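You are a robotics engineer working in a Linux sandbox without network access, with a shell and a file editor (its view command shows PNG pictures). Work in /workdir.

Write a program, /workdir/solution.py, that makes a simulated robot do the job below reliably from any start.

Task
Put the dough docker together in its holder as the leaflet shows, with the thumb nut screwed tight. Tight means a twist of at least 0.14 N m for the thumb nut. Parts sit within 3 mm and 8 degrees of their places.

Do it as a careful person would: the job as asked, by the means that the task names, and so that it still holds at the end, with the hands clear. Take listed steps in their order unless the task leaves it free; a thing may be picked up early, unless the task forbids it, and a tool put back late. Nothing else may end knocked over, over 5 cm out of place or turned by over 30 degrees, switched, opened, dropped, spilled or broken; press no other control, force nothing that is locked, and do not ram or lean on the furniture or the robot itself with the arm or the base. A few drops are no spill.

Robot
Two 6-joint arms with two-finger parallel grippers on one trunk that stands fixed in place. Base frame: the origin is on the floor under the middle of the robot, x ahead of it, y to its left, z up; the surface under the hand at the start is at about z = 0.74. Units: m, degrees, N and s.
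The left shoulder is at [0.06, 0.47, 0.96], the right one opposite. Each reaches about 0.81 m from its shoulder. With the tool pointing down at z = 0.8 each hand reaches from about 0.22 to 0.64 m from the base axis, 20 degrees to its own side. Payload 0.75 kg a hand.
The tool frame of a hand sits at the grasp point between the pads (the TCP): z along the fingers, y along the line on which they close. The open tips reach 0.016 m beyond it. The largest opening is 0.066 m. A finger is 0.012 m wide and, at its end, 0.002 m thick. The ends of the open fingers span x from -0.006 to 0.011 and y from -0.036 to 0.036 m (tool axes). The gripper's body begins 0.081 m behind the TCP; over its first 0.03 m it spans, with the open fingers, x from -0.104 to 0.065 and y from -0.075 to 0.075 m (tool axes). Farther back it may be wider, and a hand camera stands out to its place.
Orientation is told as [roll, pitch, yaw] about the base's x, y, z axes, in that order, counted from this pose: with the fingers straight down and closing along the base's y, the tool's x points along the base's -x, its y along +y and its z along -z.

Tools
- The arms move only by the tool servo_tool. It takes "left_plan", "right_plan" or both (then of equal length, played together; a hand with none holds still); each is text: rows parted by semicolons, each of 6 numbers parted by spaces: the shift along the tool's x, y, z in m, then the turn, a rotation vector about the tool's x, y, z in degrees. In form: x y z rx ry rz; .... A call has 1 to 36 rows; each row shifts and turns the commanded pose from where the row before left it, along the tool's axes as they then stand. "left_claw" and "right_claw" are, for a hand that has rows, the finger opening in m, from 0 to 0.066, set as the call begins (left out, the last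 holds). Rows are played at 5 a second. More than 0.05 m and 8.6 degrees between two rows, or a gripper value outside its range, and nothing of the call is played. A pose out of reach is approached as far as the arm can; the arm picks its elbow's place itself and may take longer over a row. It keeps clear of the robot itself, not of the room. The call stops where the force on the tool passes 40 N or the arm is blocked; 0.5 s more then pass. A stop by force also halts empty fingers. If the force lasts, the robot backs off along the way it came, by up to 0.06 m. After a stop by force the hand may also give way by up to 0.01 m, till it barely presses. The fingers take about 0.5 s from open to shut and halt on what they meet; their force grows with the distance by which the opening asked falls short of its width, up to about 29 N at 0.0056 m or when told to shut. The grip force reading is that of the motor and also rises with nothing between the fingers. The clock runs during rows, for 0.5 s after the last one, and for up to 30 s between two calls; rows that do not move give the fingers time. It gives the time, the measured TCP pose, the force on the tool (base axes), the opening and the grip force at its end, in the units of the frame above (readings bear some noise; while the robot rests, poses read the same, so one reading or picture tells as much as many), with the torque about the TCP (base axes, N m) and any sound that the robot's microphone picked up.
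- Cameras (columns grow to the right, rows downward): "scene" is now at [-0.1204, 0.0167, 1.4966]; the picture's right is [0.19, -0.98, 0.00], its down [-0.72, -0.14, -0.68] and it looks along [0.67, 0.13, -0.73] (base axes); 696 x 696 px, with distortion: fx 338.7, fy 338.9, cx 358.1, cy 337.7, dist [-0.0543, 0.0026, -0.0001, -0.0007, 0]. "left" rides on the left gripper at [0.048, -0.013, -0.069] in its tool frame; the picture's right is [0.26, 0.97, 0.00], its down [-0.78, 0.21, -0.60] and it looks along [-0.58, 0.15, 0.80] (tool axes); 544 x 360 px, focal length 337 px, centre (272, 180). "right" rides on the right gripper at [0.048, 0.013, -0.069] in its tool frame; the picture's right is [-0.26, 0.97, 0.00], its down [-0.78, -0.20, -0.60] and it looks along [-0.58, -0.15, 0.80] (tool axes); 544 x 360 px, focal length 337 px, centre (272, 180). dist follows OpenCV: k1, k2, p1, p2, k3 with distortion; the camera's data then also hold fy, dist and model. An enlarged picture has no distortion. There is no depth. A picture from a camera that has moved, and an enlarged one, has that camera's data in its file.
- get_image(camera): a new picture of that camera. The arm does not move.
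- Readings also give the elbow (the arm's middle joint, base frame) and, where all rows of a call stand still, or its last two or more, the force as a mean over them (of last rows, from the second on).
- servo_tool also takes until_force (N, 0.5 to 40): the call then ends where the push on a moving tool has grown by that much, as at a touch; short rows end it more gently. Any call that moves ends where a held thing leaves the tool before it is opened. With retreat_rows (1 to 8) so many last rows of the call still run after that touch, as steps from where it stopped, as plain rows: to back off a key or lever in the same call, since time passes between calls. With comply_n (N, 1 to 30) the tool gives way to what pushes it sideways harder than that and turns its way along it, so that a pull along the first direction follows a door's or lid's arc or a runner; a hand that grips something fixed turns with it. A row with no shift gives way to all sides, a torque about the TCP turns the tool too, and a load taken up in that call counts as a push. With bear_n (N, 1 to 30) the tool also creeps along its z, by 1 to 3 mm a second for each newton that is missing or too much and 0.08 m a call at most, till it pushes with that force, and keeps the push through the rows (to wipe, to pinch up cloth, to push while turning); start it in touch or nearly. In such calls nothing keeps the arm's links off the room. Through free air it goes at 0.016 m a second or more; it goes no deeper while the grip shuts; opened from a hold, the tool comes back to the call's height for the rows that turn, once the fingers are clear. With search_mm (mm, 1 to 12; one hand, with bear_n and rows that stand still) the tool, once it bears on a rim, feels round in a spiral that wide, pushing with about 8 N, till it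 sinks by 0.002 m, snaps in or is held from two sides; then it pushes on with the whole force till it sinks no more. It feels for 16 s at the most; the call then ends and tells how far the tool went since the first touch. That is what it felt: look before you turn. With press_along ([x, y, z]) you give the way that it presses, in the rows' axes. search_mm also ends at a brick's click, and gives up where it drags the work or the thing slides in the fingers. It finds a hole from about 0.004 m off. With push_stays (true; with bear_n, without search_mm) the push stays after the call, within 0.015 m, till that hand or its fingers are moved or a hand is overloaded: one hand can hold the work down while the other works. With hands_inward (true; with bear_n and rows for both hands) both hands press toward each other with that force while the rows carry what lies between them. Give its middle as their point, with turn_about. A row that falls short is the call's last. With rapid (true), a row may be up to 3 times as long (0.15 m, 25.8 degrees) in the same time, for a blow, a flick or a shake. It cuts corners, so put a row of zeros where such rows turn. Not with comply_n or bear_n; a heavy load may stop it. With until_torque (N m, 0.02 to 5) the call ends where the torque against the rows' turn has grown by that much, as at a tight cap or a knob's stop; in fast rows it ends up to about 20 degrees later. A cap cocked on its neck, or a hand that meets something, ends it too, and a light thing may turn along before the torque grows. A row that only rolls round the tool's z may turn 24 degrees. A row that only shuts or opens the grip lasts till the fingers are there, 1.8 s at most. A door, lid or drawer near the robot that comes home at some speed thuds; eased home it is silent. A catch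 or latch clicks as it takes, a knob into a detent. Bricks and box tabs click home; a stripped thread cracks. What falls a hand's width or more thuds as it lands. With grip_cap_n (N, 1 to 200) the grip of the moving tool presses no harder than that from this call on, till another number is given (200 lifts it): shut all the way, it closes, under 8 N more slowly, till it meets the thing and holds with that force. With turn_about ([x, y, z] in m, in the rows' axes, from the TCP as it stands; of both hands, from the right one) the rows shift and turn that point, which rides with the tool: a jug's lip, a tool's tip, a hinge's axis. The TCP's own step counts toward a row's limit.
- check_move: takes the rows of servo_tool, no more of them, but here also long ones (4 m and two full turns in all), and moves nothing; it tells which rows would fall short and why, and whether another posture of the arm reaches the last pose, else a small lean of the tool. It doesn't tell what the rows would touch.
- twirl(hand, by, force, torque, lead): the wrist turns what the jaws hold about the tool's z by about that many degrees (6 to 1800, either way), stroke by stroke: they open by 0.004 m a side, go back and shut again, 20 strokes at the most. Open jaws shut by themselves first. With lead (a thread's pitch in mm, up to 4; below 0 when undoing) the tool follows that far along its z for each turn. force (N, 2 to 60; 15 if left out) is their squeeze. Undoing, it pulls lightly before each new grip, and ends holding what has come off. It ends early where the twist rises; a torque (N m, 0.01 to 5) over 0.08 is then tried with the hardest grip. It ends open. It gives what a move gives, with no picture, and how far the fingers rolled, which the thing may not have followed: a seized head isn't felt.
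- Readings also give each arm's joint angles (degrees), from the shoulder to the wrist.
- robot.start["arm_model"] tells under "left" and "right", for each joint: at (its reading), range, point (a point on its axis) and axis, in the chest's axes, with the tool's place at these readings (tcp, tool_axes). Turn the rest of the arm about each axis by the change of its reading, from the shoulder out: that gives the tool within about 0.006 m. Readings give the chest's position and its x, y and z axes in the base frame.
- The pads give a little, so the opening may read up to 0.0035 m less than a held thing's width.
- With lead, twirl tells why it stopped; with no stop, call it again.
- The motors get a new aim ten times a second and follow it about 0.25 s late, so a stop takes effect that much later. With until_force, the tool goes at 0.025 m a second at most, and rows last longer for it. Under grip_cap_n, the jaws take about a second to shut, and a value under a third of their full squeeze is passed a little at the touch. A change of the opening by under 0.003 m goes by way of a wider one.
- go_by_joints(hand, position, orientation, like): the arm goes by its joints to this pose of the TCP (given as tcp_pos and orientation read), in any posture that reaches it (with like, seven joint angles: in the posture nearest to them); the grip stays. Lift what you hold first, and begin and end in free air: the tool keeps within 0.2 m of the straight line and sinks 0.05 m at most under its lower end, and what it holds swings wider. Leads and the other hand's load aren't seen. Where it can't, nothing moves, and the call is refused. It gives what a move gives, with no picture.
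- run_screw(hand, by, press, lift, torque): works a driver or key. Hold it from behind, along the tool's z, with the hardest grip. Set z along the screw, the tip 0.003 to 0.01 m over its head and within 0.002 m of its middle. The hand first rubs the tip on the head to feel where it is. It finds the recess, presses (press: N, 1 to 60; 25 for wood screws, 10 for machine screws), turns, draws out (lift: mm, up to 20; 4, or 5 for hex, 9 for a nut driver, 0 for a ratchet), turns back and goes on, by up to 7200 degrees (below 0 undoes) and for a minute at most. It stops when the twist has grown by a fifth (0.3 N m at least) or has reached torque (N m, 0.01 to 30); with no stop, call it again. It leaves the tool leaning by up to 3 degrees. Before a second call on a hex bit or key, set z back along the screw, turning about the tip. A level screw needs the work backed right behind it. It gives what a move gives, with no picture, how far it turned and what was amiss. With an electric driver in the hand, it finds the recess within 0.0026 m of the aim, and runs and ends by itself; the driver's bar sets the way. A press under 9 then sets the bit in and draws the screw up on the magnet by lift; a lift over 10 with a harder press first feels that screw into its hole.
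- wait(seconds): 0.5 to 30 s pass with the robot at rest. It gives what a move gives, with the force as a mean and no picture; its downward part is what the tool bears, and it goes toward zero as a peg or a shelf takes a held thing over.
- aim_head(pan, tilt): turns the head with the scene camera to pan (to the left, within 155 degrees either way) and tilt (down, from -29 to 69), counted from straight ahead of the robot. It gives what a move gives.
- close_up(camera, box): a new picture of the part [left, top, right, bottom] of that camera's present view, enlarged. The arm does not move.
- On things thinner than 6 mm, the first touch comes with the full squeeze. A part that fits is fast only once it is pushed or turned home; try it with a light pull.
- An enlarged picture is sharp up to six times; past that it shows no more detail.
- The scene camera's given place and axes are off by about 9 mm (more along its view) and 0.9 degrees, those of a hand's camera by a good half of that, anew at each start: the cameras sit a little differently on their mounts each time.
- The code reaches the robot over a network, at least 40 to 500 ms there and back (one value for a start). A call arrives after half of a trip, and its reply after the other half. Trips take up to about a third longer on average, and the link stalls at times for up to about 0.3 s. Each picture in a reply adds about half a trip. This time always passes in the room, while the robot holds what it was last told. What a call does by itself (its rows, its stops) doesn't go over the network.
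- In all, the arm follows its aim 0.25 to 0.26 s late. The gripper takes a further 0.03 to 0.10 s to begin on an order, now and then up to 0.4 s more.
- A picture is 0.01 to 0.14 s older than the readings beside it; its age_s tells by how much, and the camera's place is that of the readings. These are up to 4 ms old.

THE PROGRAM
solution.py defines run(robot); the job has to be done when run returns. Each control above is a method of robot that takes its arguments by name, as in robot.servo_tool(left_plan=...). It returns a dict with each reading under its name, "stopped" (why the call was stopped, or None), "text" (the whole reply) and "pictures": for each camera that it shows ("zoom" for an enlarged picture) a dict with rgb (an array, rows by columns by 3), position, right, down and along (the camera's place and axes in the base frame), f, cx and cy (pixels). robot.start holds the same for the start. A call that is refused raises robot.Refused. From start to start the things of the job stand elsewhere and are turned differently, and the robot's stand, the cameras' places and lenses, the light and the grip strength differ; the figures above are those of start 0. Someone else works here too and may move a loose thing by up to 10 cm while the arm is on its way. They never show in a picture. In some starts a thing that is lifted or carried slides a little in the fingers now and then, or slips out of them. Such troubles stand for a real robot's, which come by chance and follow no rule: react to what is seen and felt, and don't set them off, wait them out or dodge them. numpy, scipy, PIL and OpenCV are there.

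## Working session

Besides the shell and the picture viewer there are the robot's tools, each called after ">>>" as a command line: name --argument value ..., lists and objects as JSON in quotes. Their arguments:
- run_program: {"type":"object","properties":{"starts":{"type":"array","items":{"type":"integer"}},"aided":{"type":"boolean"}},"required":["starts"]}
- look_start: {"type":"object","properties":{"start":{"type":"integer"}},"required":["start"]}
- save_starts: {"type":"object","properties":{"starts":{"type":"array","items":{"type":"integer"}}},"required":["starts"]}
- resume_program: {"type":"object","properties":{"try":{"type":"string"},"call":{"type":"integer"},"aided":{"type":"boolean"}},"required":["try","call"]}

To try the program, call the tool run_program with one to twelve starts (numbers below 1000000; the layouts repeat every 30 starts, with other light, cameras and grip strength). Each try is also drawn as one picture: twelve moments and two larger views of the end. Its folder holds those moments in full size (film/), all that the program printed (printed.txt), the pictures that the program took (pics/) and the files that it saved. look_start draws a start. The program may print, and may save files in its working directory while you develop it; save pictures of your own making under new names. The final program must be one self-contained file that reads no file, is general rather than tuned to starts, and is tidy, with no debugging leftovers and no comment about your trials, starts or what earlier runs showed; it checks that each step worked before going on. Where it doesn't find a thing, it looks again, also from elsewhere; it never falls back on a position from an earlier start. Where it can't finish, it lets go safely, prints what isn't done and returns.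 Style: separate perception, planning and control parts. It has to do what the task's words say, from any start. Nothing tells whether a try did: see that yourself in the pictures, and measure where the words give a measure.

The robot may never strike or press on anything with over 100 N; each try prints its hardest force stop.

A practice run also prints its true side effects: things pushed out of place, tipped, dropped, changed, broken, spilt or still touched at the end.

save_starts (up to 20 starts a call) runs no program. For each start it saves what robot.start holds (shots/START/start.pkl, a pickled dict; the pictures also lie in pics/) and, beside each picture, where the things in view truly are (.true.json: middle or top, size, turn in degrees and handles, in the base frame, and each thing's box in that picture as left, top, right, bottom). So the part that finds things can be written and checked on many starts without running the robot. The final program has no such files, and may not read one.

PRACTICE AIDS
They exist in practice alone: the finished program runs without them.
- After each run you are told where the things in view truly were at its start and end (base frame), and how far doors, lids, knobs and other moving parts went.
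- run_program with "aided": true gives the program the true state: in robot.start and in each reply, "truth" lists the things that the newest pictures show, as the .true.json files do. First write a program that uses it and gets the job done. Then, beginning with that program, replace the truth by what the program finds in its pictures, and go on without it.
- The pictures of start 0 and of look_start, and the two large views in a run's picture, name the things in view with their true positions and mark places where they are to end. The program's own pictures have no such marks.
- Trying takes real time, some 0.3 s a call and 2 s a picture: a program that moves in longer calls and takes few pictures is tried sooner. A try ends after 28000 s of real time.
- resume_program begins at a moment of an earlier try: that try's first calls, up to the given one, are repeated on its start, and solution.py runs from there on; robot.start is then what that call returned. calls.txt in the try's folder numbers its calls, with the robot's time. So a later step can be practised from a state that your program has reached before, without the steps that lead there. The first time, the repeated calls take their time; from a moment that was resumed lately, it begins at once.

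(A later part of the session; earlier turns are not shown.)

```bash
cd /workdir; cat dev/src/40_planning.py dev/src/42_strategy.py
```

```text
# ======================================================================================
# Planning: clearance, grasps and paths
# ======================================================================================

def hand_spheres(opening):
    """Spheres that cover the hand, in the tool's frame: rows of x, y, z and radius. The fingers come first."""
    spheres = []
    for side, depth in itertools.product((1, -1), (1.3, 5, 10, 16, 24, 33, 44, 56, 69, 82)):
        radius = (2 + 0.33 * min(depth, 60)) / 2
        rear, front = max(-3.1 - 0.353 * depth, -25), min(6.8 + 0.353 * depth, 33)
        for x in np.linspace(rear + 0.7 * radius, front - 0.7 * radius, 4):
            spheres.append((x, side * (opening / 2 / MM + 0.095 * depth + radius), 16 - depth, radius))
    spheres += [(x, y, z, 6) for x in (-25, 1, 27) for y in np.linspace(-70, 70, 12) for z in (-80, -99)]
    spheres += [(56, -11, -84, 17), (56, 11, -84, 17), (40, 0, -108, 22), (-50, 0, -112, 25), (-90, 0, -120, 37),
                (0, 0, -125, 45), (0, 0, -165, 42), (0, 0, -200, 45)]
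    return np.array(spheres) * MM


FINGER_SPHERES = 80


def load_spheres(load):
    rim = radial(np.arange(12) * 30 * DEG) * (load.kind.radius - load.kind.height / 2)
    return np.c_[load.pose.out(rim), np.full(12, load.kind.height / 2)]


def tool_axes(heading, tilt):
    """The fingers close level; a positive tilt leans the hand so that its camera comes over what it holds."""
    return rot_z(heading) @ rot_y(tilt) @ TOOL_DOWN


def grasp_pose(kind, middle, axes):
    """The tool's pose that puts the pads on an upright part, as low as the fingertips may go.

    A leaning pad takes a ring above its lower corner, and a wheel by the hub with that corner between two pins.
    """
    sine, cosine = axes[..., 2, 0], -axes[..., 2, 2]
    aside = {WHEEL: -4.9, NUT: 0}.get(kind, -2.4) * MM * np.clip(sine / 0.2, -1, 1)
    if kind is WHEEL:
        tips = kind.height / 2 + (2.7 - 4.4 * np.minimum(np.abs(sine), 0.57)) * MM
    else:
        tips = (3.5 if kind is NUT else 1.5) * MM + 5 * MM * np.abs(sine) + aside * sine
    on_pad = FINGER_END + aside[..., None] * EX - ((kind.height / 2 - tips) / cosine)[..., None] * UP
    return Pose(middle - (axes @ on_pad[..., None])[..., 0], axes)


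def touch_lead(kind, direction):
    """Where a fingertip goes, from a part's middle, to move it that way: into its bore, or else behind it."""
    return 2 * MM * UP - (kind.radius + 9 * MM) * direction if kind is NUT else (kind.height / 2 - 2 * MM) * UP


def grasp_opening(kind):
    return kind.grip_width + (9 if kind is WHEEL else 13) * MM


@dataclass
class Grasp:
    """How to take a part or put it down: the hand comes from `back` beyond a point just above it."""
    hand: str
    heading: float
    tilt: float
    back: np.ndarray
    cost: float


@dataclass
class Station:
    """How the hand stands at the axle; with the nut it turns clockwise from there by `stroke`."""
    heading: float
    tilt: float
    stroke: float
    cost: float


@dataclass
class Drag:
    """How to move a part along the table by `shift`, with one corner of an open finger `lead` from its middle."""
    hand: str
    heading: float
    axes: np.ndarray
    corner: np.ndarray
    lead: np.ndarray
    back: np.ndarray
    shift: np.ndarray
    cost: float

    def pose(self, part):
        return Pose(part.pose.p + self.lead - self.axes @ self.corner, self.axes)


class Planner:
    """Plans for one arm among the solids that it is given."""

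    LOW = vec(-110, -60, 18, -150, 17, -168) * DEG
    HIGH = vec(110, 79.5, 158, 150, 122, 168) * DEG
    HEADINGS = np.arange(72) * 5 * DEG
    TILTS = np.arange(-45, 41, 5) * DEG
    THREADING_TILTS = np.arange(10, 41, 5) * DEG
    SCREWING_TILTS = np.arange(-40, 21, 5) * DEG

    def __init__(self, hand, kinematics, camera_mount):
        self.hand, self.kinematics, self.camera_mount = hand, kinematics, camera_mount
        foot = kinematics.shoulder * vec(1, 1, 0)
        self.body = [DECK, Solid.post(foot, 0.112, 0.92), Solid.post(foot, 0.075, 1.03)]
        self.random = np.random.default_rng(0)
        self.failures = []

    def strain(self, q):
        """How awkward a posture is: infinite beyond the limits, high near a stretched elbow or a straight wrist."""
        allowed = ((q > self.LOW) & (q < self.HIGH)).all(-1)
        room = np.minimum(q - self.LOW, self.HIGH - q) / (vec(10, 6, 30, 40, 20, 16) * DEG)
        return np.where(allowed, (np.maximum(1 - room, 0) ** 2).sum(-1) * 2, np.inf)

    def clearance(self, q, spheres, solids, tips_down=False):
        """The least room around the hand and forearm, less what the hand's true place may be off."""
        elbow, wrist, tool = self.kinematics.links(q)
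        forearm = wrist[:, None] + vec(0.2, 0.4, 0.6, 0.8)[:, None] * (elbow - wrist)[:, None]
        points = np.concatenate([spheres[:, :3] @ tool.R.swapaxes(1, 2) + tool.p[:, None], forearm], 1)
        doubt = MM + 0.06 * np.minimum(np.linalg.norm(spheres[:, :3] - FINGER_END, axis=1), 0.13)
        radii = np.r_[spheres[:, 3] + doubt, [0.05] * 4]
        room = (points[..., 2] - TABLE_Z - radii)[:, FINGER_SPHERES if tips_down else 0:].min(1)
        flat = points.reshape(-1, 3)
        columns = np.ascontiguousarray(flat.T, np.float32)
        reach = np.tile(radii + AMPLE_ROOM, len(q)).astype(np.float32)
        room = np.minimum(room, AMPLE_ROOM)
        for solid in solids + self.body:
            low, high = solid.bounds
            near = np.flatnonzero((columns[2] - reach < high[2]) & (columns[0] - reach < high[0]) & (columns[0] + reach > low[0]))
            near = near[(columns[1, near] - reach[near] < high[1]) & (columns[1, near] + reach[near] > low[1])]
            np.minimum.at(room, near // len(radii), solid.distance(flat[near]) - radii[near % len(radii)])
        return room

    def pose_costs(self, poses, spheres, solids, tips_down=False, live=None, spare=0.0):
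        """The cost of each of an array of tool poses; infinite where the arm can't take it."""
        q = self.kinematics.inverse(poses)
        cost = self.strain(q)
        if live is not None:
            cost[~live] = np.inf
        valid = np.isfinite(cost)
        if valid.any():
            room = self.clearance(q[valid], spheres, solids, tips_down)
            cost[valid] += np.where(room > 0, 5 * np.exp((spare - np.abs(room)) / (4 * MM)), np.inf)
        return cost

    def sight_costs(self, poses, part, solids, live):
        """A cost for each pose from which the hand's camera would see the part badly."""
        axes = poses.R[live]
        eye = poses.p[live] + axes @ self.camera_mount.p
        local = ((part.pose.p - eye)[:, None] @ axes @ self.camera_mount.R)[:, 0]
        outside = ((np.abs(local[:, :2]) + part.kind.radius + 6 * MM) / local[:, 2:] - FIELD_OF_VIEW).max(1)
        shares = np.linspace(0.15, 0.8, 9)
        points = eye[:, None] + shares[:, None] * (part.pose.p - eye)[:, None]
        near = [solid for solid in solids if solid.distance(part.pose.p.copy()) < 0.13] or solids
        gaps = np.min([solid.distance(points) for solid in near], 0)
        cost = np.zeros(len(live))
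        cost[live] = 20 * np.maximum(outside, 0) + 3 * np.clip(1 - gaps / (shares * part.kind.radius), 0, 2).max(1) ** 2
        return cost

    def failure_costs(self, place, headings):
        """A cost for the headings that have failed at that place."""
        return sum(2.0 * (np.abs(wrap(headings - heading)) < 25 * DEG) for spot, heading in self.failures if norm(spot - place) < 25 * MM)

    def approaches(self, near, part, spheres, solids, live):
        """For each of an array of poses, the best way back from it to a roomy place, and that way's cost."""
        backs = HOVER * unit(np.vstack([UP] + [UP + lean * radial(np.arange(0, 360, 40) * DEG) for lean in (0.45, 1.2)]))
        index = np.flatnonzero(live)
        axes = np.repeat(near.R[index], len(backs), 0)
        halfway, hover = [Pose((near.p[index, None] + share * backs).reshape(-1, 3), axes) for share in (0.4, 1)]
        costs = self.pose_costs(halfway, spheres, solids)
        costs = np.maximum(costs, self.pose_costs(hover, spheres, solids, live=np.isfinite(costs), spare=HOVER_ROOM))
        costs = (costs + self.sight_costs(hover, part, solids, np.isfinite(costs))).reshape(len(index), len(backs))
        costs += 1 - backs[:, 2] / HOVER + np.abs(near.R[index, :, 1] @ backs.T) / HOVER
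        choice, cost = np.zeros(len(live), int), np.full(len(live), np.inf)
        choice[index], cost[index] = costs.argmin(1), costs.min(1) / 2
        return backs[choice], cost

    def grasp_costs(self, part, axes, solids):
        """For an array of tool axes: the poses just above the part, and the cost of taking it from each."""
        at = grasp_pose(part.kind, part.pose.p, axes)
        near, spheres = at.shifted(near_rise(part.kind) * UP), hand_spheres(grasp_opening(part.kind))
        cost = self.pose_costs(at, spheres, solids, True)
        cost = np.maximum(cost, self.pose_costs(near, spheres, solids, True, np.isfinite(cost)))
        return near, cost + self.sight_costs(near, part, solids, np.isfinite(cost))

    def squared(self, wheel, grasp, solids):
        """The grasp, turned as far as there is room so that each fingertip comes between two of the wheel's pins."""
        headings = grasp.heading + np.arange(-24, 25, 2) * DEG
        cost = self.grasp_costs(wheel, tool_axes(headings, np.full(len(headings), grasp.tilt)), solids)[1]
        cost += (wrap(headings - wheel.pose.yaw - WHEEL.period / 2, WHEEL.period) / (4 * DEG)) ** 2 + np.abs(headings - grasp.heading)
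        return replace(grasp, heading=headings[cost.argmin()]) if np.isfinite(cost.min()) else grasp

    def grasps(self, part, solids, tilts):
        """The best way to take a part at each tilt."""
        heading, tilt = [x.ravel() for x in np.meshgrid(self.HEADINGS, tilts)]
        near, cost = self.grasp_costs(part, tool_axes(heading, tilt), solids)
        cost += self.failure_costs(part.pose.p, heading)
        runner_up = np.sort(cost.reshape(len(tilts), -1), 1)[:, 1].repeat(len(self.HEADINGS))
        spheres = hand_spheres(grasp_opening(part.kind))
        backs, extra = self.approaches(near, part, spheres, solids, np.isfinite(cost) & (cost <= runner_up))
        cost = cost + extra
        best = [min(np.flatnonzero(tilt == t), key=cost.__getitem__) for t in tilts]
        return [Grasp(self.hand, heading[i], tilt[i], backs[i], cost[i]) for i in best if np.isfinite(cost[i])]

    def reach_costs(self, kind, places, tilts):
        """For each place, the least strain with which the hand gets there, whatever may stand in its way."""
        heading, tilt = [x.ravel() for x in np.meshgrid(self.HEADINGS[::3], tilts)]
        at = grasp_pose(kind, places[:, None], tool_axes(heading, tilt))
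        return self.strain(self.kinematics.inverse(Pose(at.p, np.broadcast_to(at.R, at.p.shape + (3,))))).min(1)

    def station(self, kind, tilt, tip, headings):
        """The best of the headings for putting a part over the axle, and for guiding it down or turning it."""
        def costs(turned, drop):
            at = grasp_pose(kind, tip + (kind.height / 2 - drop) * UP, tool_axes(headings - turned, np.full(len(headings), tilt)))
            q = self.kinematics.inverse(at)
            return self.strain(q) + 0.2 * np.abs(q[:, 3])

        stations = []
        leaning = ((tilt - (0 if kind is NUT else 20 * DEG)) / ((28 if kind is NUT else 18) * DEG)) ** 2
        for stroke, extra in ((180 * DEG, 0), (135 * DEG, 0.3), (90 * DEG, 1), (70 * DEG, 4)) if kind is NUT else ((0, 0),):
            poses = [(0, -0.025)] + ([(t, 0.005) for t in np.linspace(-12 * DEG, stroke, 12)] if stroke else [(0, 0), (0, GUIDED)])
            each = np.array([costs(*pose) for pose in poses])
            cost = (each.mean(0) + each.max(0)) / 2 + extra + leaning + self.failure_costs(tip, headings)
            stations.append(Station(headings[cost.argmin()], tilt, stroke, cost.min()))
        return min(stations, key=lambda station: station.cost)

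    def touches(self, part, lead, side, solids):
        """Ways to set a corner of one open finger so far from the part's middle, as drags of no length."""
        spheres, top = hand_spheres(FULL_OPENING), part.pose.p + lead
        solids = solids + [part.solid] * (part.kind is NUT)
        angles = self.random.uniform((-180, -55, -55), (180, 55, 55), (4000, 3)) * DEG
        for spread in (10, 5, 2.5, 0):
            axes = rot_z(angles[:, 0]) @ rot_axis(angles[:, 1], 1, 2) @ rot_y(angles[:, 2]) @ TOOL_DOWN
            rises = axes[:, 2]
            corners = FINGER_END + side * (FULL_OPENING / 2 + MM) * EY - 4.9 * MM * np.sign(rises[:, :1]) * EX
            pointed = (np.abs(rises[:, 0]) > 0.2) & (side * rises[:, 1] < 0.04) & (rises[:, 2] < -0.5)
            at = Pose(top - (axes @ corners[..., None])[..., 0], axes)
            cost = self.pose_costs(at, spheres - vec(0, 0, 0, spread * MM), solids, True, pointed, spread * MM)
            cost += self.sight_costs(at, part, solids, np.isfinite(cost)) / 2 + self.failure_costs(part.pose.p, angles[:, 0])
            if spread:
                best = angles[np.argsort(cost)[:60]]
                angles = np.vstack([best + self.random.normal(size=best.shape) * spread * DEG * (k > 0) for k in range(10)])
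        near = at.shifted(touch_rise(part.kind) * UP)
        cost = np.maximum(cost, self.pose_costs(near, spheres, solids, True, np.isfinite(cost)))
        backs, extra = self.approaches(near, part, spheres, solids, np.isfinite(cost) & (cost <= np.sort(cost)[50]))
        cost = cost + extra
        return [Drag(self.hand, angles[i, 0], axes[i], corners[i], lead, backs[i], np.zeros(3), cost[i])
                for i in np.argsort(cost)[:100] if np.isfinite(cost[i])]

    def drag(self, part, touches, shift, solids):
        """The best of the touches for drawing a part by that shift and leaving it there, or None."""
        if not touches:
            return None
        at = Pose(np.array([t.pose(part).p for t in touches]), np.array([t.axes for t in touches]))
        worst = np.zeros(len(touches))
        for offset in [shift + HOVER / 2 * UP] + list(np.linspace(shift, 0 * shift, int(norm(shift) / 0.015) + 2)):
            worst = np.maximum(worst, self.pose_costs(at.shifted(offset), hand_spheres(FULL_OPENING), solids, True, np.isfinite(worst)))
        return cheapest(replace(touch, shift=shift, cost=(touch.cost + cost) / 2) for touch, cost in zip(touches, worst))

    def guided_depth(self, seat, room, solids):
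        """How far down the `room` on the axle the hand can go with a part, so that it has only a short way to fall."""
        depths = np.linspace(np.clip(GUIDED, room - GUIDED, room), min(room, 18 * MM), 16)
        poses = Pose(seat.p - depths[:, None] * UP, np.broadcast_to(seat.R, (len(depths), 3, 3)))
        q = self.kinematics.inverse(poses)
        clear = (self.clearance(q, hand_spheres(FULL_OPENING), solids) > MM) & np.isfinite(self.strain(q))
        return depths[clear.argmax() if clear.any() else -1]

    def widest_opening(self, pose, opening, solids):
        """The full opening if there is room for it at that pose, else the given one."""
        room = self.clearance(self.kinematics.inverse(pose)[None], hand_spheres(FULL_OPENING), solids)[0]
        return FULL_OPENING if room > 2 * HOVER_ROOM else opening

    def within_reach(self, pose):
        """The pose, leant about the fingertips as little as keeps the elbow bent."""
        pivot = pose.out(FINGER_END)
        for _ in range(16):
            q = self.kinematics.inverse(pose)
            if q[2] > self.LOW[2] - 2 * DEG and q[1] < self.HIGH[1]:
                break
            pose = pose.turned(turn(0.5 * DEG * unit(np.cross(self.kinematics.shoulder - pivot, pose.axis))), pivot)
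        return pose

    def lookouts(self, middle, solids):
        """Tool poses, well above all things, from which the hand's camera looks down around that point."""
        count = 2500
        places = middle * vec(1, 1, 0) + self.random.uniform((-0.2, -0.25, 1.0), (0.2, 0.25, 1.03), (count, 3))
        poses = Pose(places, tool_axes(self.random.uniform(0, 360, count) * DEG, self.random.uniform(-10, 35, count) * DEG))
        costs = self.pose_costs(poses, hand_spheres(FULL_OPENING) + vec(0, 0, 0, 15 * MM), solids)
        return [Pose(poses.p[i], poses.R[i]) for i in np.flatnonzero(costs < 0.5)[:250]]

    def is_free(self, a, b, spheres, solids, room):
        count = int(np.abs((b - a) * vec(0.7, 0.7, 0.5, 0.25, 0.25, 0.13)).sum() / 0.012) + 2
        return self.clearance(np.linspace(a, b, count), spheres, solids).min() > room

    def route(self, start, goal, spheres, solids):
        """Joint waypoints of a clear way from start to goal, or None."""
        ends = self.clearance(np.array([start, goal]), spheres, solids)
        rooms = np.minimum(ends - 1.5 * MM, TRAVEL_ROOM)
        if self.is_free(start, goal, spheres, solids, TRAVEL_ROOM):
            return [start, goal]
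        exits = [self.way_out(q, spheres, solids, room) for q, room in zip((start, goal), rooms)]
        if None in exits:
            return None
        middle = self.connect(exits[0][-1], exits[1][-1], spheres, solids)
        return middle and exits[0][:-1] + middle + exits[1][-2::-1]

    def way_out(self, q, spheres, solids, room):
        """Waypoints from a narrow place to one with room to travel, climbing the clearance."""
        way = [q]
        for _ in range(14):
            here = self.clearance(way[-1][None], spheres, solids)[0]
            if here > TRAVEL_ROOM + 4 * MM:
                return way
            steps = way[-1] + self.random.normal(size=(60, 6)) * vec(1, 1, 1.5, 3, 3, 4) * DEG
            steps = steps[((steps > np.minimum(self.LOW, q)) & (steps < np.maximum(self.HIGH, q))).all(1)]
            for i in np.argsort(-self.clearance(steps, spheres, solids))[:5]:
                if self.is_free(way[-1], steps[i], spheres, solids, room):
                    way.append(steps[i])
                    break
        return None

    def connect(self, a, b, spheres, solids):
        """The shortest of some clear ways between two roomy postures, by way of raised ones."""
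        def length(way):
            return np.abs(np.diff(way, axis=0) / JOINT_SPEEDS).max(1).sum()

        def raised(q, spread):
            step = self.random.normal(size=6) * vec(8, 8, 10, 10, 10, 15) * spread * DEG
            return np.clip(q + step - vec(0, 1, 0.4, 0, -0.6, 0) * self.random.uniform(3, 30) * DEG, self.LOW, self.HIGH)

        for spread in (0.3, 1, 2):
            ways = [[a, b]] + [[a, raised(a + self.random.uniform() * (b - a), spread), b] for _ in range(25)]
            ways += [[a, raised(a, spread), raised(b, spread), b] for _ in range(40)]
            for way in sorted(ways, key=length):
                if all(self.is_free(p, q, spheres, solids, TRAVEL_ROOM) for p, q in zip(way, way[1:])):
                    return way
        return None


HOVER = 45 * MM
HOVER_ROOM = 4 * MM
GUIDED = 70 * MM
FIELD_OF_VIEW = vec(0.8, 0.53)
TRAVEL_ROOM = 18 * MM
AMPLE_ROOM = 26 * MM
JOINT_SPEEDS = vec(22, 22, 28, 40, 40, 40) * DEG


def near_rise(kind):
    """How far above the grasp the fingertips clear the part's top."""
    return kind.height + 4 * MM


def touch_rise(kind):
    """The same above the place from which a fingertip moves the part."""
    return (13 if kind is NUT else 8) * MM


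# ---- Choosing what to do next ----------------------------------------------------------

@dataclass
class Transfer:
    """Take a part from the table to the axle."""
    part: Part
    grasp: Grasp
    station: Station
    cost: float


@dataclass
class Relay:
    """Take a part to a handier spot on the table."""
    part: Part
    grasp: Grasp
    spot: np.ndarray
    placing: Grasp
    cost: float


class Strategy:
    """Chooses the part, the hand and the way. Parts that lie awkwardly are moved while the axle is still bare."""

    DETOUR = 2.5

    def __init__(self, world, planners):
        self.world, self.planners = world, planners
        self._stations = {}

    def stations(self, planner, kind):
        """The usable station at each tilt. All wheels are to end with their pins in line."""
        headings = self.world.holder.yaw + (np.arange(12) + 0.5) * kind.period if kind is WHEEL else planner.HEADINGS
        key = (planner.hand, len(planner.failures), kind, *np.round(self.world.tip, 3))
        if key not in self._stations:
            tilts = planner.SCREWING_TILTS if kind is NUT else planner.THREADING_TILTS
            stations = [planner.station(kind, tilt, self.world.tip, headings) for tilt in tilts]
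            self._stations[key] = {station.tilt: station for station in stations if np.isfinite(station.cost)}
        return self._stations[key]

    def transfers(self, part, solids):
        found = []
        for planner in self.planners.values():
            stations = self.stations(planner, part.kind)
            for grasp in planner.grasps(part, solids, list(stations)) if stations else ():
                found.append(Transfer(part, grasp, stations[grasp.tilt], grasp.cost + stations[grasp.tilt].cost))
        return found

    def transfer_cost(self, part, solids):
        """By how much the best transfer of a part is worse than that of one that lies ideally."""
        ideal = min(s.cost for planner in self.planners.values() for s in self.stations(planner, part.kind).values())
        return min([transfer.cost for transfer in self.transfers(part, solids)] + [np.inf]) - ideal

    def lifts(self, part, solids):
        """All ways to take the part up, the best first."""
        grasps = [g for planner in self.planners.values() for g in planner.grasps(part, solids, planner.TILTS)]
        return sorted(grasps, key=lambda grasp: grasp.cost + (grasp.tilt / (50 * DEG)) ** 2)

    def free_spots(self, part, room):
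        """Places on the table with so much room around the part, the nearest first."""
        world = self.world
        x, y = np.meshgrid(np.arange(0.25, world.leaflet.p[0], 0.02), world.holder.p[1] + np.arange(-0.34, 0.3, 0.02))
        spots = np.c_[x.ravel(), y.ravel(), np.full(x.size, TABLE_Z + part.kind.height / 2)]
        gaps = np.min([solid.distance(spots) for solid in world.solids(part)], 0)
        spots = spots[gaps > part.kind.radius + room]
        return spots[np.argsort(np.linalg.norm(spots - part.pose.p, axis=1))]

    def handy(self, kind, spots):
        """Which spots lie well within the reach of a hand that also gets to the axle."""
        costs = [planner.reach_costs(kind, spots, [tilt]) + station.cost
                 for planner in self.planners.values() for tilt, station in self.stations(planner, kind).items()]
        return np.min(costs, 0) < np.min(costs) + 0.8

    def relay_with(self, part, grasp):
        """Where to put down a part that is held with that grasp, or None."""
        planner, world = self.planners[grasp.hand], self.world
        spots = self.free_spots(part, 30 * MM)
        strain = planner.reach_costs(part.kind, spots, [grasp.tilt])
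        spots = spots[self.handy(part.kind, spots) & (strain < strain.min() + 1.5)]
        relays = []
        for spot in spots[::len(spots) // 12 + 1]:
            placed = Part(part.kind, Pose(spot))
            for placing in planner.grasps(placed, world.solids(part), [grasp.tilt]):
                onward = self.transfer_cost(placed, world.solids(part, len(STACK)))
                relays.append(Relay(part, grasp, spot, placing, grasp.cost + placing.cost / 2 + onward))
            if relays and relays[-1].cost < grasp.cost + 0.7:
                break
        return cheapest(relays)

    def relay(self, part):
        lifts = self.lifts(part, self.world.solids(part))
        return next(filter(None, (self.relay_with(part, grasp) for grasp in lifts[:4])), None)

    def drag(self, part):
        """A way to draw the part along the table to where it can be taken up, or None."""
        world, kind = self.world, part.kind
        solids = world.solids(part)

        @cache
        def touches(planner, *lead):
            return [touch for side in (1, -1) for touch in planner.touches(part, vec(*lead), side, solids)]

        drags = []
        for direction in radial(np.arange(24) * 15 * DEG):
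            way = part.pose.p + np.arange(0, 0.24, 0.01)[:, None] * direction
            gaps = np.min([solid.distance(way + 3 * MM * UP) for solid in solids], 0) - kind.radius
            blocked = np.flatnonzero(gaps < np.minimum(gaps[0] + (np.arange(len(way)) - 1) * MM, 4 * MM))
            for spot in way[4:min([len(way), *blocked]):3]:
                drag = cheapest(planner.drag(part, touches(planner, *touch_lead(kind, direction)), spot - part.pose.p, solids)
                                for planner in self.planners.values())
                if drag is None:
                    break
                lifts = self.lifts(Part(kind, Pose(spot)), solids)
                if lifts:
                    drags.append(replace(drag, cost=drag.cost + lifts[0].cost + 8 * norm(drag.shift)))
                    if lifts[0].cost < 1:
                        break
        return cheapest(drags)

    def tidying(self, part):
        """A relay or a drag that makes the part easier to bring to the axle, or None."""
        direct = self.transfer_cost(part, self.world.solids(part, len(STACK)))
        if direct < self.DETOUR + 1:
            return None
        relay = self.relay(part)
        bound = min(direct, relay.cost + self.DETOUR) if relay else direct
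        drag = self.drag(part) if bound > 3 * self.DETOUR else None
        if drag and drag.cost + self.DETOUR < bound:
            return drag
        return relay if bound < direct else None

    def next_transfer(self, hand):
        """The best transfer of the kind of part that comes next; the hand that is at work is preferred."""
        parts = [part for part in self.world.parts if part.kind is ASSEMBLY[self.world.count]]
        transfers = [transfer for part in parts for transfer in self.transfers(part, self.world.solids(part))]
        return min(transfers, key=lambda transfer: transfer.cost - 0.5 * (transfer.grasp.hand == hand), default=None)


def cheapest(plans):
    return min((plan for plan in plans if plan and np.isfinite(plan.cost)), key=lambda plan: plan.cost, default=None)
```

```bash
cd /workdir; cat dev/src/54_survey.py dev/harness.py; cat dev/ed.py dev/load.py dev/mock.py
```

```text
# ---- Looking over the table ----------------------------------------------------------------

class Surveyor:
    """Fills the world with what the head's camera and the hands' cameras show."""

    def __init__(self, link, world, hands):
        self.world, self.hands = world, hands
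        self.scene = SceneCamera(link)

    def work(self, hand):
        """Get the other arm out of this one's way."""
        for other in self.hands.values():
            if other is not hand:
                other.park()
        return hand

    def find_holder(self):
        for pan in (0, 25, -25):
            self.scene.aim(pan * DEG)
            whole = self.scene.whole()
            guesses = holder_guesses(whole)
            fit = fit_holder(whole, guesses, 12 * MM, 0.015) if guesses else None
            note("holder", fit and (round(fit.support, 2), mm(fit.pose.p)))  #DEV
            if fit and fit.support > 0.6:
                return fit.pose
        raise Trouble("the holder is not to be seen")

    def anchor(self):
        """Find the holder and the leaflet, and bring the head's camera into line with the arms' readings."""
        world, scene = self.world, self.scene
        scene.correction, world.holder = ORIGIN, None
        rough = self.find_holder()
        scene.aim(np.arctan2(rough.p[1], rough.p[0] + 0.1))
        whole = scene.whole()
        view = scene.close(whole, whole.project(rough.out(vec(80, 0, 80) * MM)), 0.16 * whole.scale(rough.p))
        seen, leaflet = fit_holder(view, [rough], 15 * MM, 0.012), fit_leaflet(whole, rough)
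        note("anchor", round(seen.support, 2), round(leaflet.support, 2))  #DEV
        if seen.support < 0.6 or leaflet.support < 0.6:
            raise Trouble("the holder or its leaflet can't be made out")
        world.holder, world.leaflet, given = on_table(view, seen.pose), on_table(whole, leaflet.pose), whole.pose
        try:
            for find_place in (self.holder_by_hand, self.axle_by_hand):
                world.holder = Pose(vec(*find_place()[:2], TABLE_Z), world.holder.R)
                scene.correction = world.holder @ seen.pose.inverse()
                whole.pose = scene.correction @ given
                world.leaflet = on_table(whole, scene.correction @ leaflet.pose)
                note("holder", mm(world.holder.p), dg(world.holder.yaw), "leaflet", mm(world.leaflet.p), dg(world.leaflet.yaw))  #DEV
        except Trouble:
            world.holder = None
            raise

    def axle_by_hand(self):
        """The axle's place as the hands that reach it find it from close by."""
        tip, places = self.world.tip, []
        for hand in self.hands.values():
            planner = hand.planner
            station = cheapest(planner.station(BUSH, tilt, tip, planner.HEADINGS) for tilt in planner.THREADING_TILTS)
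            with suppress(Trouble):
                places += [self.work(hand).sight_axle(BUSH, station.heading, station.tilt).p] if station else []
        if not places:
            raise Trouble("no hand finds the axle")
        return np.mean(places, 0)

    def holder_by_hand(self):
        """The holder's place as a hand finds it from above."""
        holder = self.world.holder
        marks = holder.out(vec(*itertools.product((-60, 80, 220), (-60, 60), (0,)), (0, 0, 193)) * MM)
        options = sorted(self.lookouts(holder.p), key=lambda option: norm((option[1].p - holder.p)[:2])
                         - in_sight(option[0].camera.outlook(option[1]), marks).mean())
        for hand, pose in options[:30:10]:
            self.work(hand).travel(pose, FULL_OPENING)
            seen = self.holder_in(hand.camera.whole())
            if seen:
                return hand.camera.trued(seen.p, seen.axis)
        raise Trouble("no hand finds the holder")

    def holder_in(self, view):
        """The holder's pose in a hand camera's view, or None."""
        holder = self.world.holder
        if in_sight(view, holder.out(vec((0, 0, 0), (80, 0, 0), (160, 0, 0)) * MM)).sum() < 2:
            return None
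        guesses = [Pose(holder.p + k * UP, holder.R @ rot_z(yaw * DEG)) for k in (0, -0.015, 0.015) for yaw in (0, -5, 5)]
        fit = fit_holder(view, guesses, 0.06, 0.06)
        note("   holder by hand", round(fit.support, 2), fit.pose and (mm(fit.pose.p), dg(fit.pose.axis[:2])))  #DEV
        show("holder", view, holder_shape, fit.pose, behind_fingers, "%.2f" % fit.support)  #DEV
        return fit.pose if fit.support > 0.63 else None

    def lookouts(self, middle):
        return [(hand, pose) for hand in self.hands.values() for pose in hand.planner.lookouts(middle, self.world.solids())]

    def table_points(self):
        """Places on the table at which a loose part may lie."""
        world = self.world
        x, y = np.meshgrid(np.arange(0.2, 0.78, 0.015), world.holder.p[1] + np.arange(-0.42, 0.39, 0.015))
        points = np.c_[x.ravel(), y.ravel(), np.full(x.size, TABLE_Z + 8 * MM)]
        return points[np.min([solid.distance(points) for solid in world.fixtures()], 0) > 12 * MM]

    def count_stack(self, most):
        """See from the side how many parts are on the axle, which may bear so many by now."""
        world = self.world
        self.work(None)
        world.count = world.confirmed = self.scene.shown_count(world.holder, world.confirmed, most)
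        note("stack shows", world.count, "of", most)  #DEV

    def survey(self):
        """Find the missing parts: first with the head's camera, then with a hand's where that could not see."""
        world = self.world
        self.work(None)
        if world.holder is None:
            self.anchor()
            self.work(None)
        whole, points, hiding = self.scene.whole(), self.table_points(), world.fixtures() + [DECK]
        known, world.parts = world.parts, []
        world.enter(distinct([item for view in self.scene.tiles(whole, points) for item in spot_parts(view, world.fixtures())]))
        world.enter([part for part in known if not clearly_seen(whole, part.pose.p[None], hiding)[0]])
        doubt = np.where(clearly_seen(whole, points, hiding), 0.03, 1.0)
        doubt *= np.exp(-np.maximum(np.linalg.norm(points - world.holder.p, axis=1) - 0.2, 0) / 0.15)
        for _ in range(8):
            note("survey", *[world.missing(kind) for kind in KINDS])  #DEV
            if world.complete:
                return
            self.search(points, doubt)

    def search(self, points, doubt):
        """Look with a hand from where most of the doubtful places show, and lower the doubt about those."""
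        world, hiding = self.world, self.world.fixtures() + [DECK]
        likeliest = np.argsort(-doubt * self.hands["left"].planner.random.uniform(0.5, 1, len(doubt)))[:200]
        options = self.lookouts(points[likeliest[0]]) + self.lookouts(world.holder.p)[::3]
        hand, pose = max(options, key=lambda o: doubt[likeliest] @ in_sight(o[0].camera.outlook(o[1]), points[likeliest], hiding))
        self.work(hand).travel(pose, FULL_OPENING)
        view = hand.camera.whole()
        seen = self.holder_in(view)
        if seen:
            view.pose, view.tool = [world.holder @ seen.inverse() @ pose for pose in (view.pose, view.tool)]
        parts = distinct(spot_parts(view, world.fixtures()))
        offsets = [known.pose.p - part.pose.p for part in parts for known in world.parts
                   if known.kind is part.kind and norm(known.pose.p - part.pose.p) < 30 * MM]
        offset = np.median(offsets, 0) if offsets and not seen else 0
        world.enter([Part(part.kind, part.pose.shifted(offset)) for part in parts], 0 if seen or offsets else 35 * MM)
        doubt[clearly_seen(view, points, hiding)] *= 0.05


def clearly_seen(view, points, solids):
    """Which places show in the view with enough around them to make out a part."""
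    return np.all([in_sight(view, points + 18 * MM * offset, solids) for offset in (0, EX, -EX, EY, -EY)], 0)


# ---- DEV HARNESS ----
import pickle, glob, os, time as _time
np.set_printoptions(precision=4, suppress=True, linewidth=200)
cv2.setNumThreads(1)
_T = {"n": 0, "t": 0.0, "out": None, "truth": [], "arms": {}, "cmd": {}}
def note(*a):
    f = _T["out"] or open("trace.txt", "a")
    print(f"[{_T['n']:4d} {_T['t']:6.1f}]", *a, file=f, flush=True)
def mm(v): return np.round(np.asarray(v) / MM, 1)
def dg(v): return np.round(np.asarray(v) / DEG, 1)
def show(*a, **k): pass
_arm_init = Arm.__init__
def _registered(self, link, hand):
    _arm_init(self, link, hand); _T["arms"][hand] = self
Arm.__init__ = _registered
def _records(run_dir):
    f = open(run_dir + "/replies.pkl", "rb")
    while True:
        try: yield pickle.load(f)
        except EOFError: return
def _decoded(r):
    return {**r, "pictures": {c: {**p, "rgb": cv2.imdecode(p["rgb"], 1)} for c, p in r["pictures"].items()}}
def _track(name, k, r):
    """Follow the recorded command, so that changed code resumes with the true one."""
    def pose(p, o): return Pose(vec(*p), Rotation.from_euler("xyz", o, degrees=True).as_matrix() @ TOOL_DOWN)
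    for h, arm in _T["arms"].items():
        if name == "go_by_joints" and k["hand"] == h: _T["cmd"][h] = pose(k["position"], k["orientation"])
        elif name == "servo_tool" and h + "_plan" in k and h in _T["cmd"]:
            for row in k[h + "_plan"].split(";"):
                x = np.array(row.split(), float); _T["cmd"][h] = _T["cmd"][h] @ Pose(x[:3].round(4), turn(x[3:].round(2) * DEG))
            if r["stopped"] or "out of reach" in r["text"]: _T["cmd"][h] = pose(r[h + "_tcp_pos"], r[h + "_orientation"])
        else: continue
        arm.command, arm.aim = arm.kinematics.inverse(_T["cmd"][h]), _T["cmd"][h]
class Recorder:
    def __init__(s, robot):
        s.robot, s.start, s.Refused = robot, robot.start, robot.Refused
        s.f = open("replies.pkl", "wb"); s.upto = 0
        if RESUME:
            s.old = _records(sorted(glob.glob("/workdir/runs/%s*" % RESUME[0]))[0]); s.upto = RESUME[1]
            s.start = _decoded(next(s.old)[2]); s.old_names = [e[0] for e in _records(sorted(glob.glob("/workdir/runs/%s*" % RESUME[0]))[0])][1:]
        s.keep("start", {}, s.start)
    def keep(s, name, args, r):
        e = dict(r); e["pictures"] = {c: {**p, "rgb": cv2.imencode(".png", np.asarray(p["rgb"]))[1]} for c, p in r.get("pictures", {}).items()}
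        pickle.dump((name, args, e), s.f); s.f.flush()
        if r.get("truth"): _T["truth"] = r["truth"]
    def __getattr__(s, name):
        def call(**k):
            _T["n"] += 1
            if _T["n"] <= s.upto:
                e = next(s.old); assert e[0] == name, ("DIVERGED", _T["n"], e[0], name)
                if isinstance(e[2], str):
                    pickle.dump(e, s.f); raise s.Refused(e[2])
                r, k = _decoded(e[2]), e[1]; _track(name, k, r)
            else:
                try: r = getattr(s.robot, name)(**k)
                except s.Refused as x:
                    pickle.dump((name, k, "refused: %s" % x), s.f); note("REFUSED", name, x); raise
            _T["t"] = r.get("time", _T["t"]); s.keep(name, k, r)
            for l in r["text"].split("\n"):
                if l.startswith("heard"): note(l)
            if name == "close_up" and r.get("truth") and "nut" in _T.get("watch", "nut"):
                for t in r["truth"]:
                    if t["name"] == "thumb nut" and t["centre"][2] > 0.85: note("      true nut", t["centre"], t["yaw"], t["tilt"], {k: v for k, v in t.items() if k not in ("name", "centre", "yaw", "tilt", "size", "box", "foot_top_z")})
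            return r
        return call
_run = run
def run(robot):
    _run(Recorder(robot))

Job.MOST_TROUBLES = 5
def sub(p,*pairs):
    p='/workdir/dev/src/'+p;s=open(p).read()
    for a,b in pairs:
        assert s.count(a)==1,(p,s.count(a),a)
        s=s.replace(a,b)
    open(p,'w').write(s)
def between(p,a,b,new):
    """replace from the start of a up to (not including) b; b=None: to the end"""
    p='/workdir/dev/src/'+p;s=open(p).read();assert s.count(a)==1,(p,s.count(a),a)
    i=s.index(a);j=len(s) if b is None else s.index(b,i+1)
    open(p,'w').write(s[:i]+new+s[j:])
"""exec this: the present sources plus drawing helpers and the recorded sets"""
import sys,glob,pickle,os,time,json
exec(''.join(open(f).read() for f in sorted(glob.glob('/workdir/dev/src/*.py'))))
exec(open('/workdir/dev/drawing.py').read())
np.set_printoptions(precision=2, suppress=True, linewidth=200); cv2.setNumThreads(1)
def mm(v): return np.round(np.asarray(v) / MM, 1)
def dg(v): return np.round(np.asarray(v) / DEG, 1)
def show(*a,**k): pass
def note(*a): pass
def mkview(d):
    v=View(dict(rgb=cv2.imdecode(d['rgb'],1),f=d['f'],cx=d['centre'][0],cy=d['centre'][1]),Pose(*d['pose']))
    v.tool=d['tool'] and Pose(*d['tool']);v.opening=d['opening'];return v
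def sets(key,pat='*'):
    for f in sorted(glob.glob('/workdir/dev/sets/%s.pkl'%pat),key=lambda f:(f.split('_')[0],int(f.split('start')[1][:-4]))):
        for e in pickle.load(open(f,'rb'))[key]:
            e['run']=os.path.basename(f)[:-4];yield e
"""mock.py LAYOUTS [-v]: kinematic mock of the robot, perfect perception; finds logic errors, planning failures, tight clearances."""
import sys,glob,pickle,json,time
args=[a for a in sys.argv[1:] if not a.startswith('-')]; VERB='-v' in sys.argv
exec(''.join(open(f).read() for f in sorted(glob.glob('/workdir/dev/src/*.py'))))
np.set_printoptions(precision=4, suppress=True, linewidth=200); cv2.setNumThreads(1)
def mm(v): return np.round(np.asarray(v) / MM, 1)
def dg(v): return np.round(np.asarray(v) / DEG, 1)
def show(*a,**k): pass
def note(*a):
    if VERB or str(a[0]).startswith(('TROUBLE','STOP','!!')): print('[%4d %6.1f]'%(M.n,M.t),*a,flush=True)
LEAF={0:(215,-13,-4),1:(210,49,1),2:(222,-15,0),3:(200,-52,1),4:(218,-43,1),5:(193,15,3),6:(215,11,0),7:(212,-5,5),8:(190,52,0),9:(207,-148,8),17:(215,-60,0)}
class Mock:
    class Refused(Exception): pass
    def __init__(s,k):
        s.start=S=pickle.load(open(f'/workdir/shots/{k}/start.pkl','rb'))
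        T=json.load(open(f'/workdir/shots/{k}/pics/000_scene.true.json'))['things'];F=[t for t in T if t['name']=='docker frame'][0]['centre']
        H=Pose(vec(F[0],F[1]+.096,.74),rot_z(-90*DEG));l=LEAF.get(k,(205,0,0))
        s.W=World(H,Pose(H.p+vec(l[0],l[1],0)*MM,rot_z(l[2]*DEG)),[Part(kd,Pose(vec(*t['centre']),rot_z(t['yaw']*DEG))) for t in T for kd in KINDS if kd.name==t['name']])
        for kd in KINDS:
            while s.W.missing(kd)>0:
                p=Part(kd,Pose(H.p+vec(*np.random.uniform((-.15,-.25),(.1,.25)),kd.height/2)))
                if min(x.distance(p.pose.p.copy()) for x in s.W.solids())>kd.radius+.03: s.W.parts.append(p)
        s.r=dict(S);s.n=0;s.t=0;s.pics=0;s.K={h:Kinematics(S['arm_model'][h],vec(*S['chest position'])) for h in HANDS}
        s.cmd={h:s.pose(h) for h in HANDS};s.q={h:s.K[h].inverse(s.cmd[h]) for h in HANDS};s.held={h:None for h in HANDS};s.stack=[];s.drag=None;s.worst=1;s.turns=0
    def pose(s,h): return Pose(vec(*s.r[h+'_tcp_pos']),Rotation.from_euler('xyz',s.r[h+'_orientation'],degrees=True).as_matrix()@TOOL_DOWN)
    def move(s,h):
        c=s.K[h].inverse(s.cmd[h]);old=s.pose(h)
        reach=norm((s.cmd[h].p-s.K[h].shoulder)[:2])
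        f=vec(.17,-.2,.25,.2,.15,.2)*DEG;b=vec(-.17,-.3-4.45*reach,-.55,-.2,-.45,-.2)*DEG
        s.q[h]=np.clip(s.q[h],c-f,c-b);p=s.K[h].forward(s.q[h])
        if c[2]<3*DEG or c[1]>83*DEG or abs(c[5])>175*DEG or abs(c[3])>170*DEG: note('!! limit',h,dg(c))
        s.r[h+'_force']=[0,0,0]
        if s.held[h]:
            pen=TABLE_Z+s.held[h][0].kind.height/2-(p@s.held[h][1]).p[2]
            if pen>0: p=p.shifted(pen*UP);s.r[h+'_force']=[0,0,pen*1700]
        s.r[h+'_tcp_pos']=p.p.tolist();s.r[h+'_orientation']=Rotation.from_matrix(p.R@TOOL_DOWN).as_euler('xyz',degrees=True).tolist()
        if s.held[h]:
            part=s.held[h][0];part.pose=p@s.held[h][1]
            if part.kind is NUT and norm((part.pose.p-s.W.tip)[:2])<.003 and part.foot[2]<s.W.tip[2]:
                s.turns-=wrap((p@old.inverse()).yaw)/2/np.pi;part.pose=Pose(s.W.tip+(8.5-1.25*min(s.turns,6))*MM*UP,part.pose.R)
        sp=hand_spheres(s.r[h+'_width']);pts=p.out(sp[:,:3])
        for part in s.W.parts:
            if s.held[h] and part is s.held[h][0]: continue
            for side in (1,-1):
              for e in (1,-1):
                c=FINGER_END+side*(FULL_OPENING/2+MM)*EY+e*4.9*MM*EX
                if norm((old.out(c)-part.pose.p)[:2])<(17 if part.kind is NUT else 3)*MM and old.out(c)[2]<part.pose.p[2]+part.kind.height/2-2*MM and s.r[h+'_width']>.06: part.pose=part.pose.shifted((p.out(c)-old.out(c))*vec(1,1,0))
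        room=min((x.distance(pts)-sp[:,3]).min() for x in s.W.fixtures(max(len(s.stack)-1,0)))
        if room<0: note('!! hand in fixture',h,mm(room),mm(p.p))
        s.worst=min(s.worst,room)
    def reply(s):
        s.n+=1;s.t+=.3;return dict(s.r,time=s.t,stopped=None,text='',pictures={})
    def go_by_joints(s,hand,position,orientation,like=None):
        s.cmd[hand]=Pose(vec(*position),Rotation.from_euler('xyz',orientation,degrees=True).as_matrix()@TOOL_DOWN);s.move(hand);s.t+=1;return s.reply()
    def wait(s,seconds): s.t+=seconds;return s.reply()
    def servo_tool(s,**k):
        for h in HANDS:
            if h+'_plan' not in k: continue
            if h+'_claw' in k:
                w=k[h+'_claw'];p=s.pose(h)
                if w<.01:
                    for part in s.W.parts+s.stack:
                        if norm(p.into(part.pose.p)-vec(.002,0,.011))<.012 and not s.held[h]: s.held[h]=(part,p.inverse()@part.pose)
                    w=s.held[h][0].kind.grip_width-.001 if s.held[h] else 0
                elif s.held[h]:
                    part=s.held[h][0];s.held[h]=None
                    if norm((part.pose.p-s.W.tip)[:2])<.002:
                        if part in s.W.parts: s.W.parts.remove(part);s.stack.append(part)
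                        if part.kind is not NUT: part.pose=Pose(s.W.holder.p+(stack_height(len(s.stack))-part.kind.height/2)*UP,part.pose.R)
                    else:
                        note('put',mm(part.foot));part.pose=Pose(vec(*part.pose.p[:2],TABLE_Z+part.kind.height/2),rot_z(part.pose.yaw))
                s.r[h+'_width']=w
            rows=k[h+'_plan'].split(';');assert len(rows)<=36
            for row in rows:
                x=np.array(row.split(),float);assert norm(x[:3])<=.05 and norm(x[3:])<=8.6,x
                s.cmd[h]=s.cmd[h]@Pose(x[:3],turn(x[3:]*DEG));s.move(h);s.t+=.2
                s.r[h+'_torque']=[0,0,.35*(s.turns>6 and bool(s.held[h]))]
            s.t+=.5
        return s.reply()
def _locate(self,kind,guess,doubt,yaw_known=True,hidden=None):
    M.pics+=1;M.t+=.4
    c=[p for p in M.W.parts+M.stack if p.kind is kind and norm(p.pose.p-guess.p)<doubt*1.3]
    if not c: return None
    p=min(c,key=lambda p:norm(p.pose.p-guess.p)).pose
    o=self.outlook(self.arm.pose);px=o.project(p.p)
    if not o.shows(px,kind.radius*o.scale(p.p)*.5): note('!! out of view',kind.name,px)
    return p
def _tip(self,guess,doubt,bare):
    M.pics+=1;M.t+=.4;o=self.outlook(self.arm.pose);px=o.project(M.W.tip)
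    if not o.shows(px,20): note('!! tip out of view',px)
    return Pose(M.W.tip)
def _survey(self):
    self.work(None);w=self.world;w.holder,w.leaflet=M.W.holder,M.W.leaflet;self.work(None)
    w.parts=[Part(p.kind,p.pose.shifted(np.random.normal(size=3)*vec(3,3,0)*MM)) for p in M.W.parts];M.t+=25;M.pics+=15
HandCamera.locate,HandCamera.locate_tip,HandCamera.calibrate,Surveyor.survey=_locate,_tip,lambda s:True,_survey
if __name__=='__main__':
  for k in map(int,args):
    np.random.seed(k);M=Mock(k);t0=time.time()
    try: run(M)
    except Trouble as e: print('FAILED',e)
    print(k,'stack',len(M.stack),'turns',round(M.turns,1),'calls',M.n,'pics',M.pics,'sim',round(M.t),'cpu',round(time.time()-t0),'least room',mm(M.worst),flush=True)
```

```bash
cd /workdir; cat dev/yaws.py; python3 dev/yaws.py 022 | cut -c1-200 | head -40; cat dev/ins.py | head -40
```

```text
import sys,pickle,glob,re,numpy as np
W=lambda a:(a+15)%30-15
for d in sorted(glob.glob('/workdir/runs/%s*'%sys.argv[1])):
    f=open(d+'/replies.pkl','rb');T=[]
    while True:
        try: e=pickle.load(f)
        except EOFError: break
        T.append([] if isinstance(e[2],str) else e[2].get('truth') or [])
    def wy(n,z0,z1):
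        c=[t for t in T[n] if t['name']=='pin wheel' and z0<t['centre'][2]<z1]
        if not c: return None
        c=max(c,key=lambda t:t['centre'][2]); return int(W(c['yaw']))
    kind=None;out=[]
    for l in open(d+'/trace.txt'):
        n=int(l[1:5]); t=l[14:]
        if '=== part' in t: kind='pin wheel' in t; idx=int(t.split()[2])
        elif kind and 'on tip' in t: a=wy(n-1,0.92,1)
        elif kind and t.strip().startswith('down'):
            z=0.7949+0.02175*(idx//2)
            later=[wy(k,z-.005,z+.005) for k in range(n+1,len(T))];later=[y for y in later if y is not None]
            out.append('%s>%s>%s>%s'%(a,wy(n,z-.005,1),later[0] if later else None,later[-1] if later else None))
    print(d[-7:],'  '.join(out))
start10 2>2>1>0  2>3>2>1  3>4>4>3  3>3>2>1  11>11>12>11  1>1>1>2
start11 5>6>-3>-2  4>5>7>8  6>6>1>1  2>2>3>3  2>3>3>3  -3>-3>-2>-2
start13 -2>-2>-2>-2  3>3>0>-2  3>4>5>2  4>12>10>11  5>6>10>11  9>12>4>4  4>4>4>4
start15 -4>-4>0>0  -1>-2>0>0  -3>-3>-3>-4  -2>-2>-2>-3  -1>-1>-1>-2  -6>-5>-5>0
start16 7>7>-3>-2  3>2>-1>-2  3>4>7>6  2>2>6>4  3>3>2>4  4>4>4>1
start17 -1>-1>-1>-2  2>2>-1>-2  2>2>4>3  3>3>3>3  5>5>5>4  -3>-4>-4>-4
start18 -2>-2>0>0  -3>-4>0>0  -2>-3>-1>-2  -4>-4>-4>-5  2>2>2>0  -4>-4>-3>-4
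start19 3>3>-1>-2  4>4>3>3  5>5>5>4  3>3>3>4  6>6>6>6  -1>-1>-1>-2
start30 -2>-3>3>5  -3>-2>-2>-1  -1>-2>3>3  -3>-3>-3>0  -13>-12>-12>-9  -2>-1>-1>0
start32 0>1>4>4  1>1>6>6  -2>-1>-1>-1  -1>-1>1>1  1>0>1>1
_start4 -2>-2>-2>-2  3>3>2>2  2>3>5>5  3>4>1>0  4>4>5>4  2>2>2>0
_start7 0>1>-1>-1  -1>0>1>5  -5>-5>-2>2  -3>-4>-3>4  -2>-2>-3>1  6>6>6>-1
"""ins.py RUN-prefix: per insertion: believed vs true depth, true tilt, descent"""
import sys,pickle,glob,re,numpy as np
H={'end bush':11,'pin wheel':12,'wheel spacer':9.75,'thumb nut':20}
def nums(s): return [float(x) for x in re.findall(r'-?\d+\.?\d*',s.replace('np.float64',''))]
rows=[]
for d in sorted(glob.glob('/workdir/runs/%s*'%sys.argv[1])):
    f=open(d+'/replies.pkl','rb');T=[]
    while True:
        try: e=pickle.load(f)
        except EOFError: break
        T.append(None if isinstance(e[2],str) else e[2].get('truth'))
    kind=stack=None
    for l in open(d+'/trace.txt'):
        n=int(l[1:5]); t=l[14:]
        if '=== part' in t: kind=[k for k in H if k in t][0]; idx=int(t.split()[2]); stack='-'
        elif t.strip().startswith('stack') and 'shows' not in t: stack=t.split()[-1]
        elif 'on tip' in t:
            v=nums(t); c=[x for x in T[n] or [] if x['name']==kind and x['centre'][2]>0.9]
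            fr=[x['tilt'] for x in T[n] or [] if 'frame' in x['name']]
            if not c: continue
            c=max(c,key=lambda x:x['centre'][2])
            true=c['centre'][2]*1000-H[kind]/2-933
            rows.append([d[-7:],n,idx,kind,stack,v[2],true,true-v[2],c['tilt'],fr,v[5]-v[6],None])
        elif t.strip().startswith('down'):
            rows[-1][-1]=nums(t)[:6]
for k in H:
    for st in (True,False):
        r=[x for x in rows if x[3]==k and (x[4] not in('None','-'))==st]
        if r: e=np.array([x[7] for x in r]); print(k,'stack seen' if st else 'no stack',len(r),'zerr %.1f sd %.1f max %.1f'%(e.mean(),e.std(),np.abs(e).max()),'tilt',np.percentile([x[8] for x in r],[50,90,100]))
for x in rows:
    if abs(x[7])>3.5 or x[8]>6 or x[6]>-3 and x[3]!='thumb nut' or x[-1] and (np.hypot(*x[-1][:2])>5 or x[-1][5]>8) or '-v' in sys.argv: print(*[round(y,1) if isinstance(y,float) else y for y in x])
```

```bash
cd /workdir; for s in 10 30; do f=$(ls -d runs/022*start$s)/trace.txt; awk '/=== part 9 /{p=1} /=== part 10 /{p=0} p' $f | grep -v miss | cut -c1-190; echo; done
```

```text
[ 350  777.5] === part 9 pin wheel [569.6 379.4 746. ] left heading 215.0 tilt 20.0 station 104.8 0.0 cost 0.1
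[ 352  779.6]    tip 0.88 (array([395. , 123.8, 929.3]), array([-0.1, -0. ,  0. ]), array([-1.4, -2.5])) {'cone': 0.75, 'flanks': 0.89, 'face': 1.0}
[ 353  779.6]    fit wheel spacer 1.0 (array([-0.3,  0.1, -1. ]), array([-1.7, -2.1]), np.float64(-0.0)) {'rim': 1.0}
[ 353  779.6]    stack 9 0.9
[ 353  779.6]    axle [394.6 123.2 928.6] [-1.3 -2.5] q [ -41.2   26.3   80.7  -13.1   56.9 -140.4]
[ 356  791.2]    fit pin wheel 0.81 (array([-4.9,  3.6, -2.2]), array([0.7, 1.1]), np.float64(0.8)) {'rim': 0.92, 'exit': 0.25, 'bore': 1.0, 'pins': 0.73}
[ 356  791.2]    squared 225.0 -0.8
[ 358  793.9]    fit pin wheel 0.74 (array([ 0.1, -3.9,  0. ]), array([ 0.6, -3.1]), np.float64(0.3)) {'rim': 0.71, 'exit': 1.0, 'bore': 1.0, 'pins': 0.64}
[ 361  799.6]    grip pin wheel 33.0 17.3 [0.8, -2.2, 10.4]
[ 366  813.9]    fit pin wheel 0.64 (array([-1.3, -2.7,  0.4]), array([-3.4, -2.2]), np.float64(-0.3)) {'rim': 0.68, 'exit': 0.85, 'bore': 0.94, 'pins': 0.41}
[ 368  817.7]    on tip [ 1.2  0.8 -8.1] [1.3, -0.2, 2.3] 2.6
[ 369  819.5]    down [  0.4  -0.3 -53.9] [1.2, 2.3, 2.6] 32.6

[ 336  660.5] === part 9 pin wheel [233.8 309.4 746. ] left heading 25.0 tilt 25.0 station 15.0 0.0 cost 0.8
[ 338  663.9]    tip 0.92 (array([402. , 171.6, 936.1]), array([-1.6, -0.3,  1.7]), array([ 1.4, -0.6])) {'face': 1.0, 'cone': 0.84, 'flanks': 0.93}
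[ 339  663.9]    fit wheel spacer 1.0 (array([ 0.5,  0.2, -0.5]), array([ 1.2, -0.7]), np.float64(0.0)) {'rim': 1.0}
[ 339  663.9]    stack 9 0.5
[ 339  663.9]    axle [402.1 171.5 935.9] [ 1.  -0.7] q [-32.7  44.1  53.4 -18.3  99.7 -48. ]
[ 341  668.7]    fit pin wheel 0.87 (array([-1.8,  0.4, -0.5]), array([4.5, 1.7]), np.float64(-11.8)) {'bore': 0.97, 'rim': 0.9, 'exit': 0.17, 'pins': 0.91}
[ 341  668.7]    squared 3.0 -0.2
[ 344  672.5]    fit pin wheel 0.69 (array([-3.6, -2.1, -0.4]), array([5.7, 1.4]), np.float64(-11.8)) {'bore': 0.81, 'rim': 0.79, 'exit': 0.23, 'pins': 0.63}
[ 346  676.7]    grip pin wheel 33.2 17.8 [1.3, 0.9, 15.7]
[ 350  684.1]    fit pin wheel 0.62 (array([-1.4, -0.1, -0.6]), array([ 0.1, -4.1]), np.float64(-0.2)) {'bore': 0.97, 'rim': 0.78, 'exit': 1.0, 'pins': 0.26}
[ 355  691.6]    on tip [ 0.1 -0.6 -9.5] [5.2, -2.0, 0.5] 0.7
[ 356  693.6]    down [ -0.8   0.6 -55.6] [1.0, -1.5, 1.3] 33.0
```

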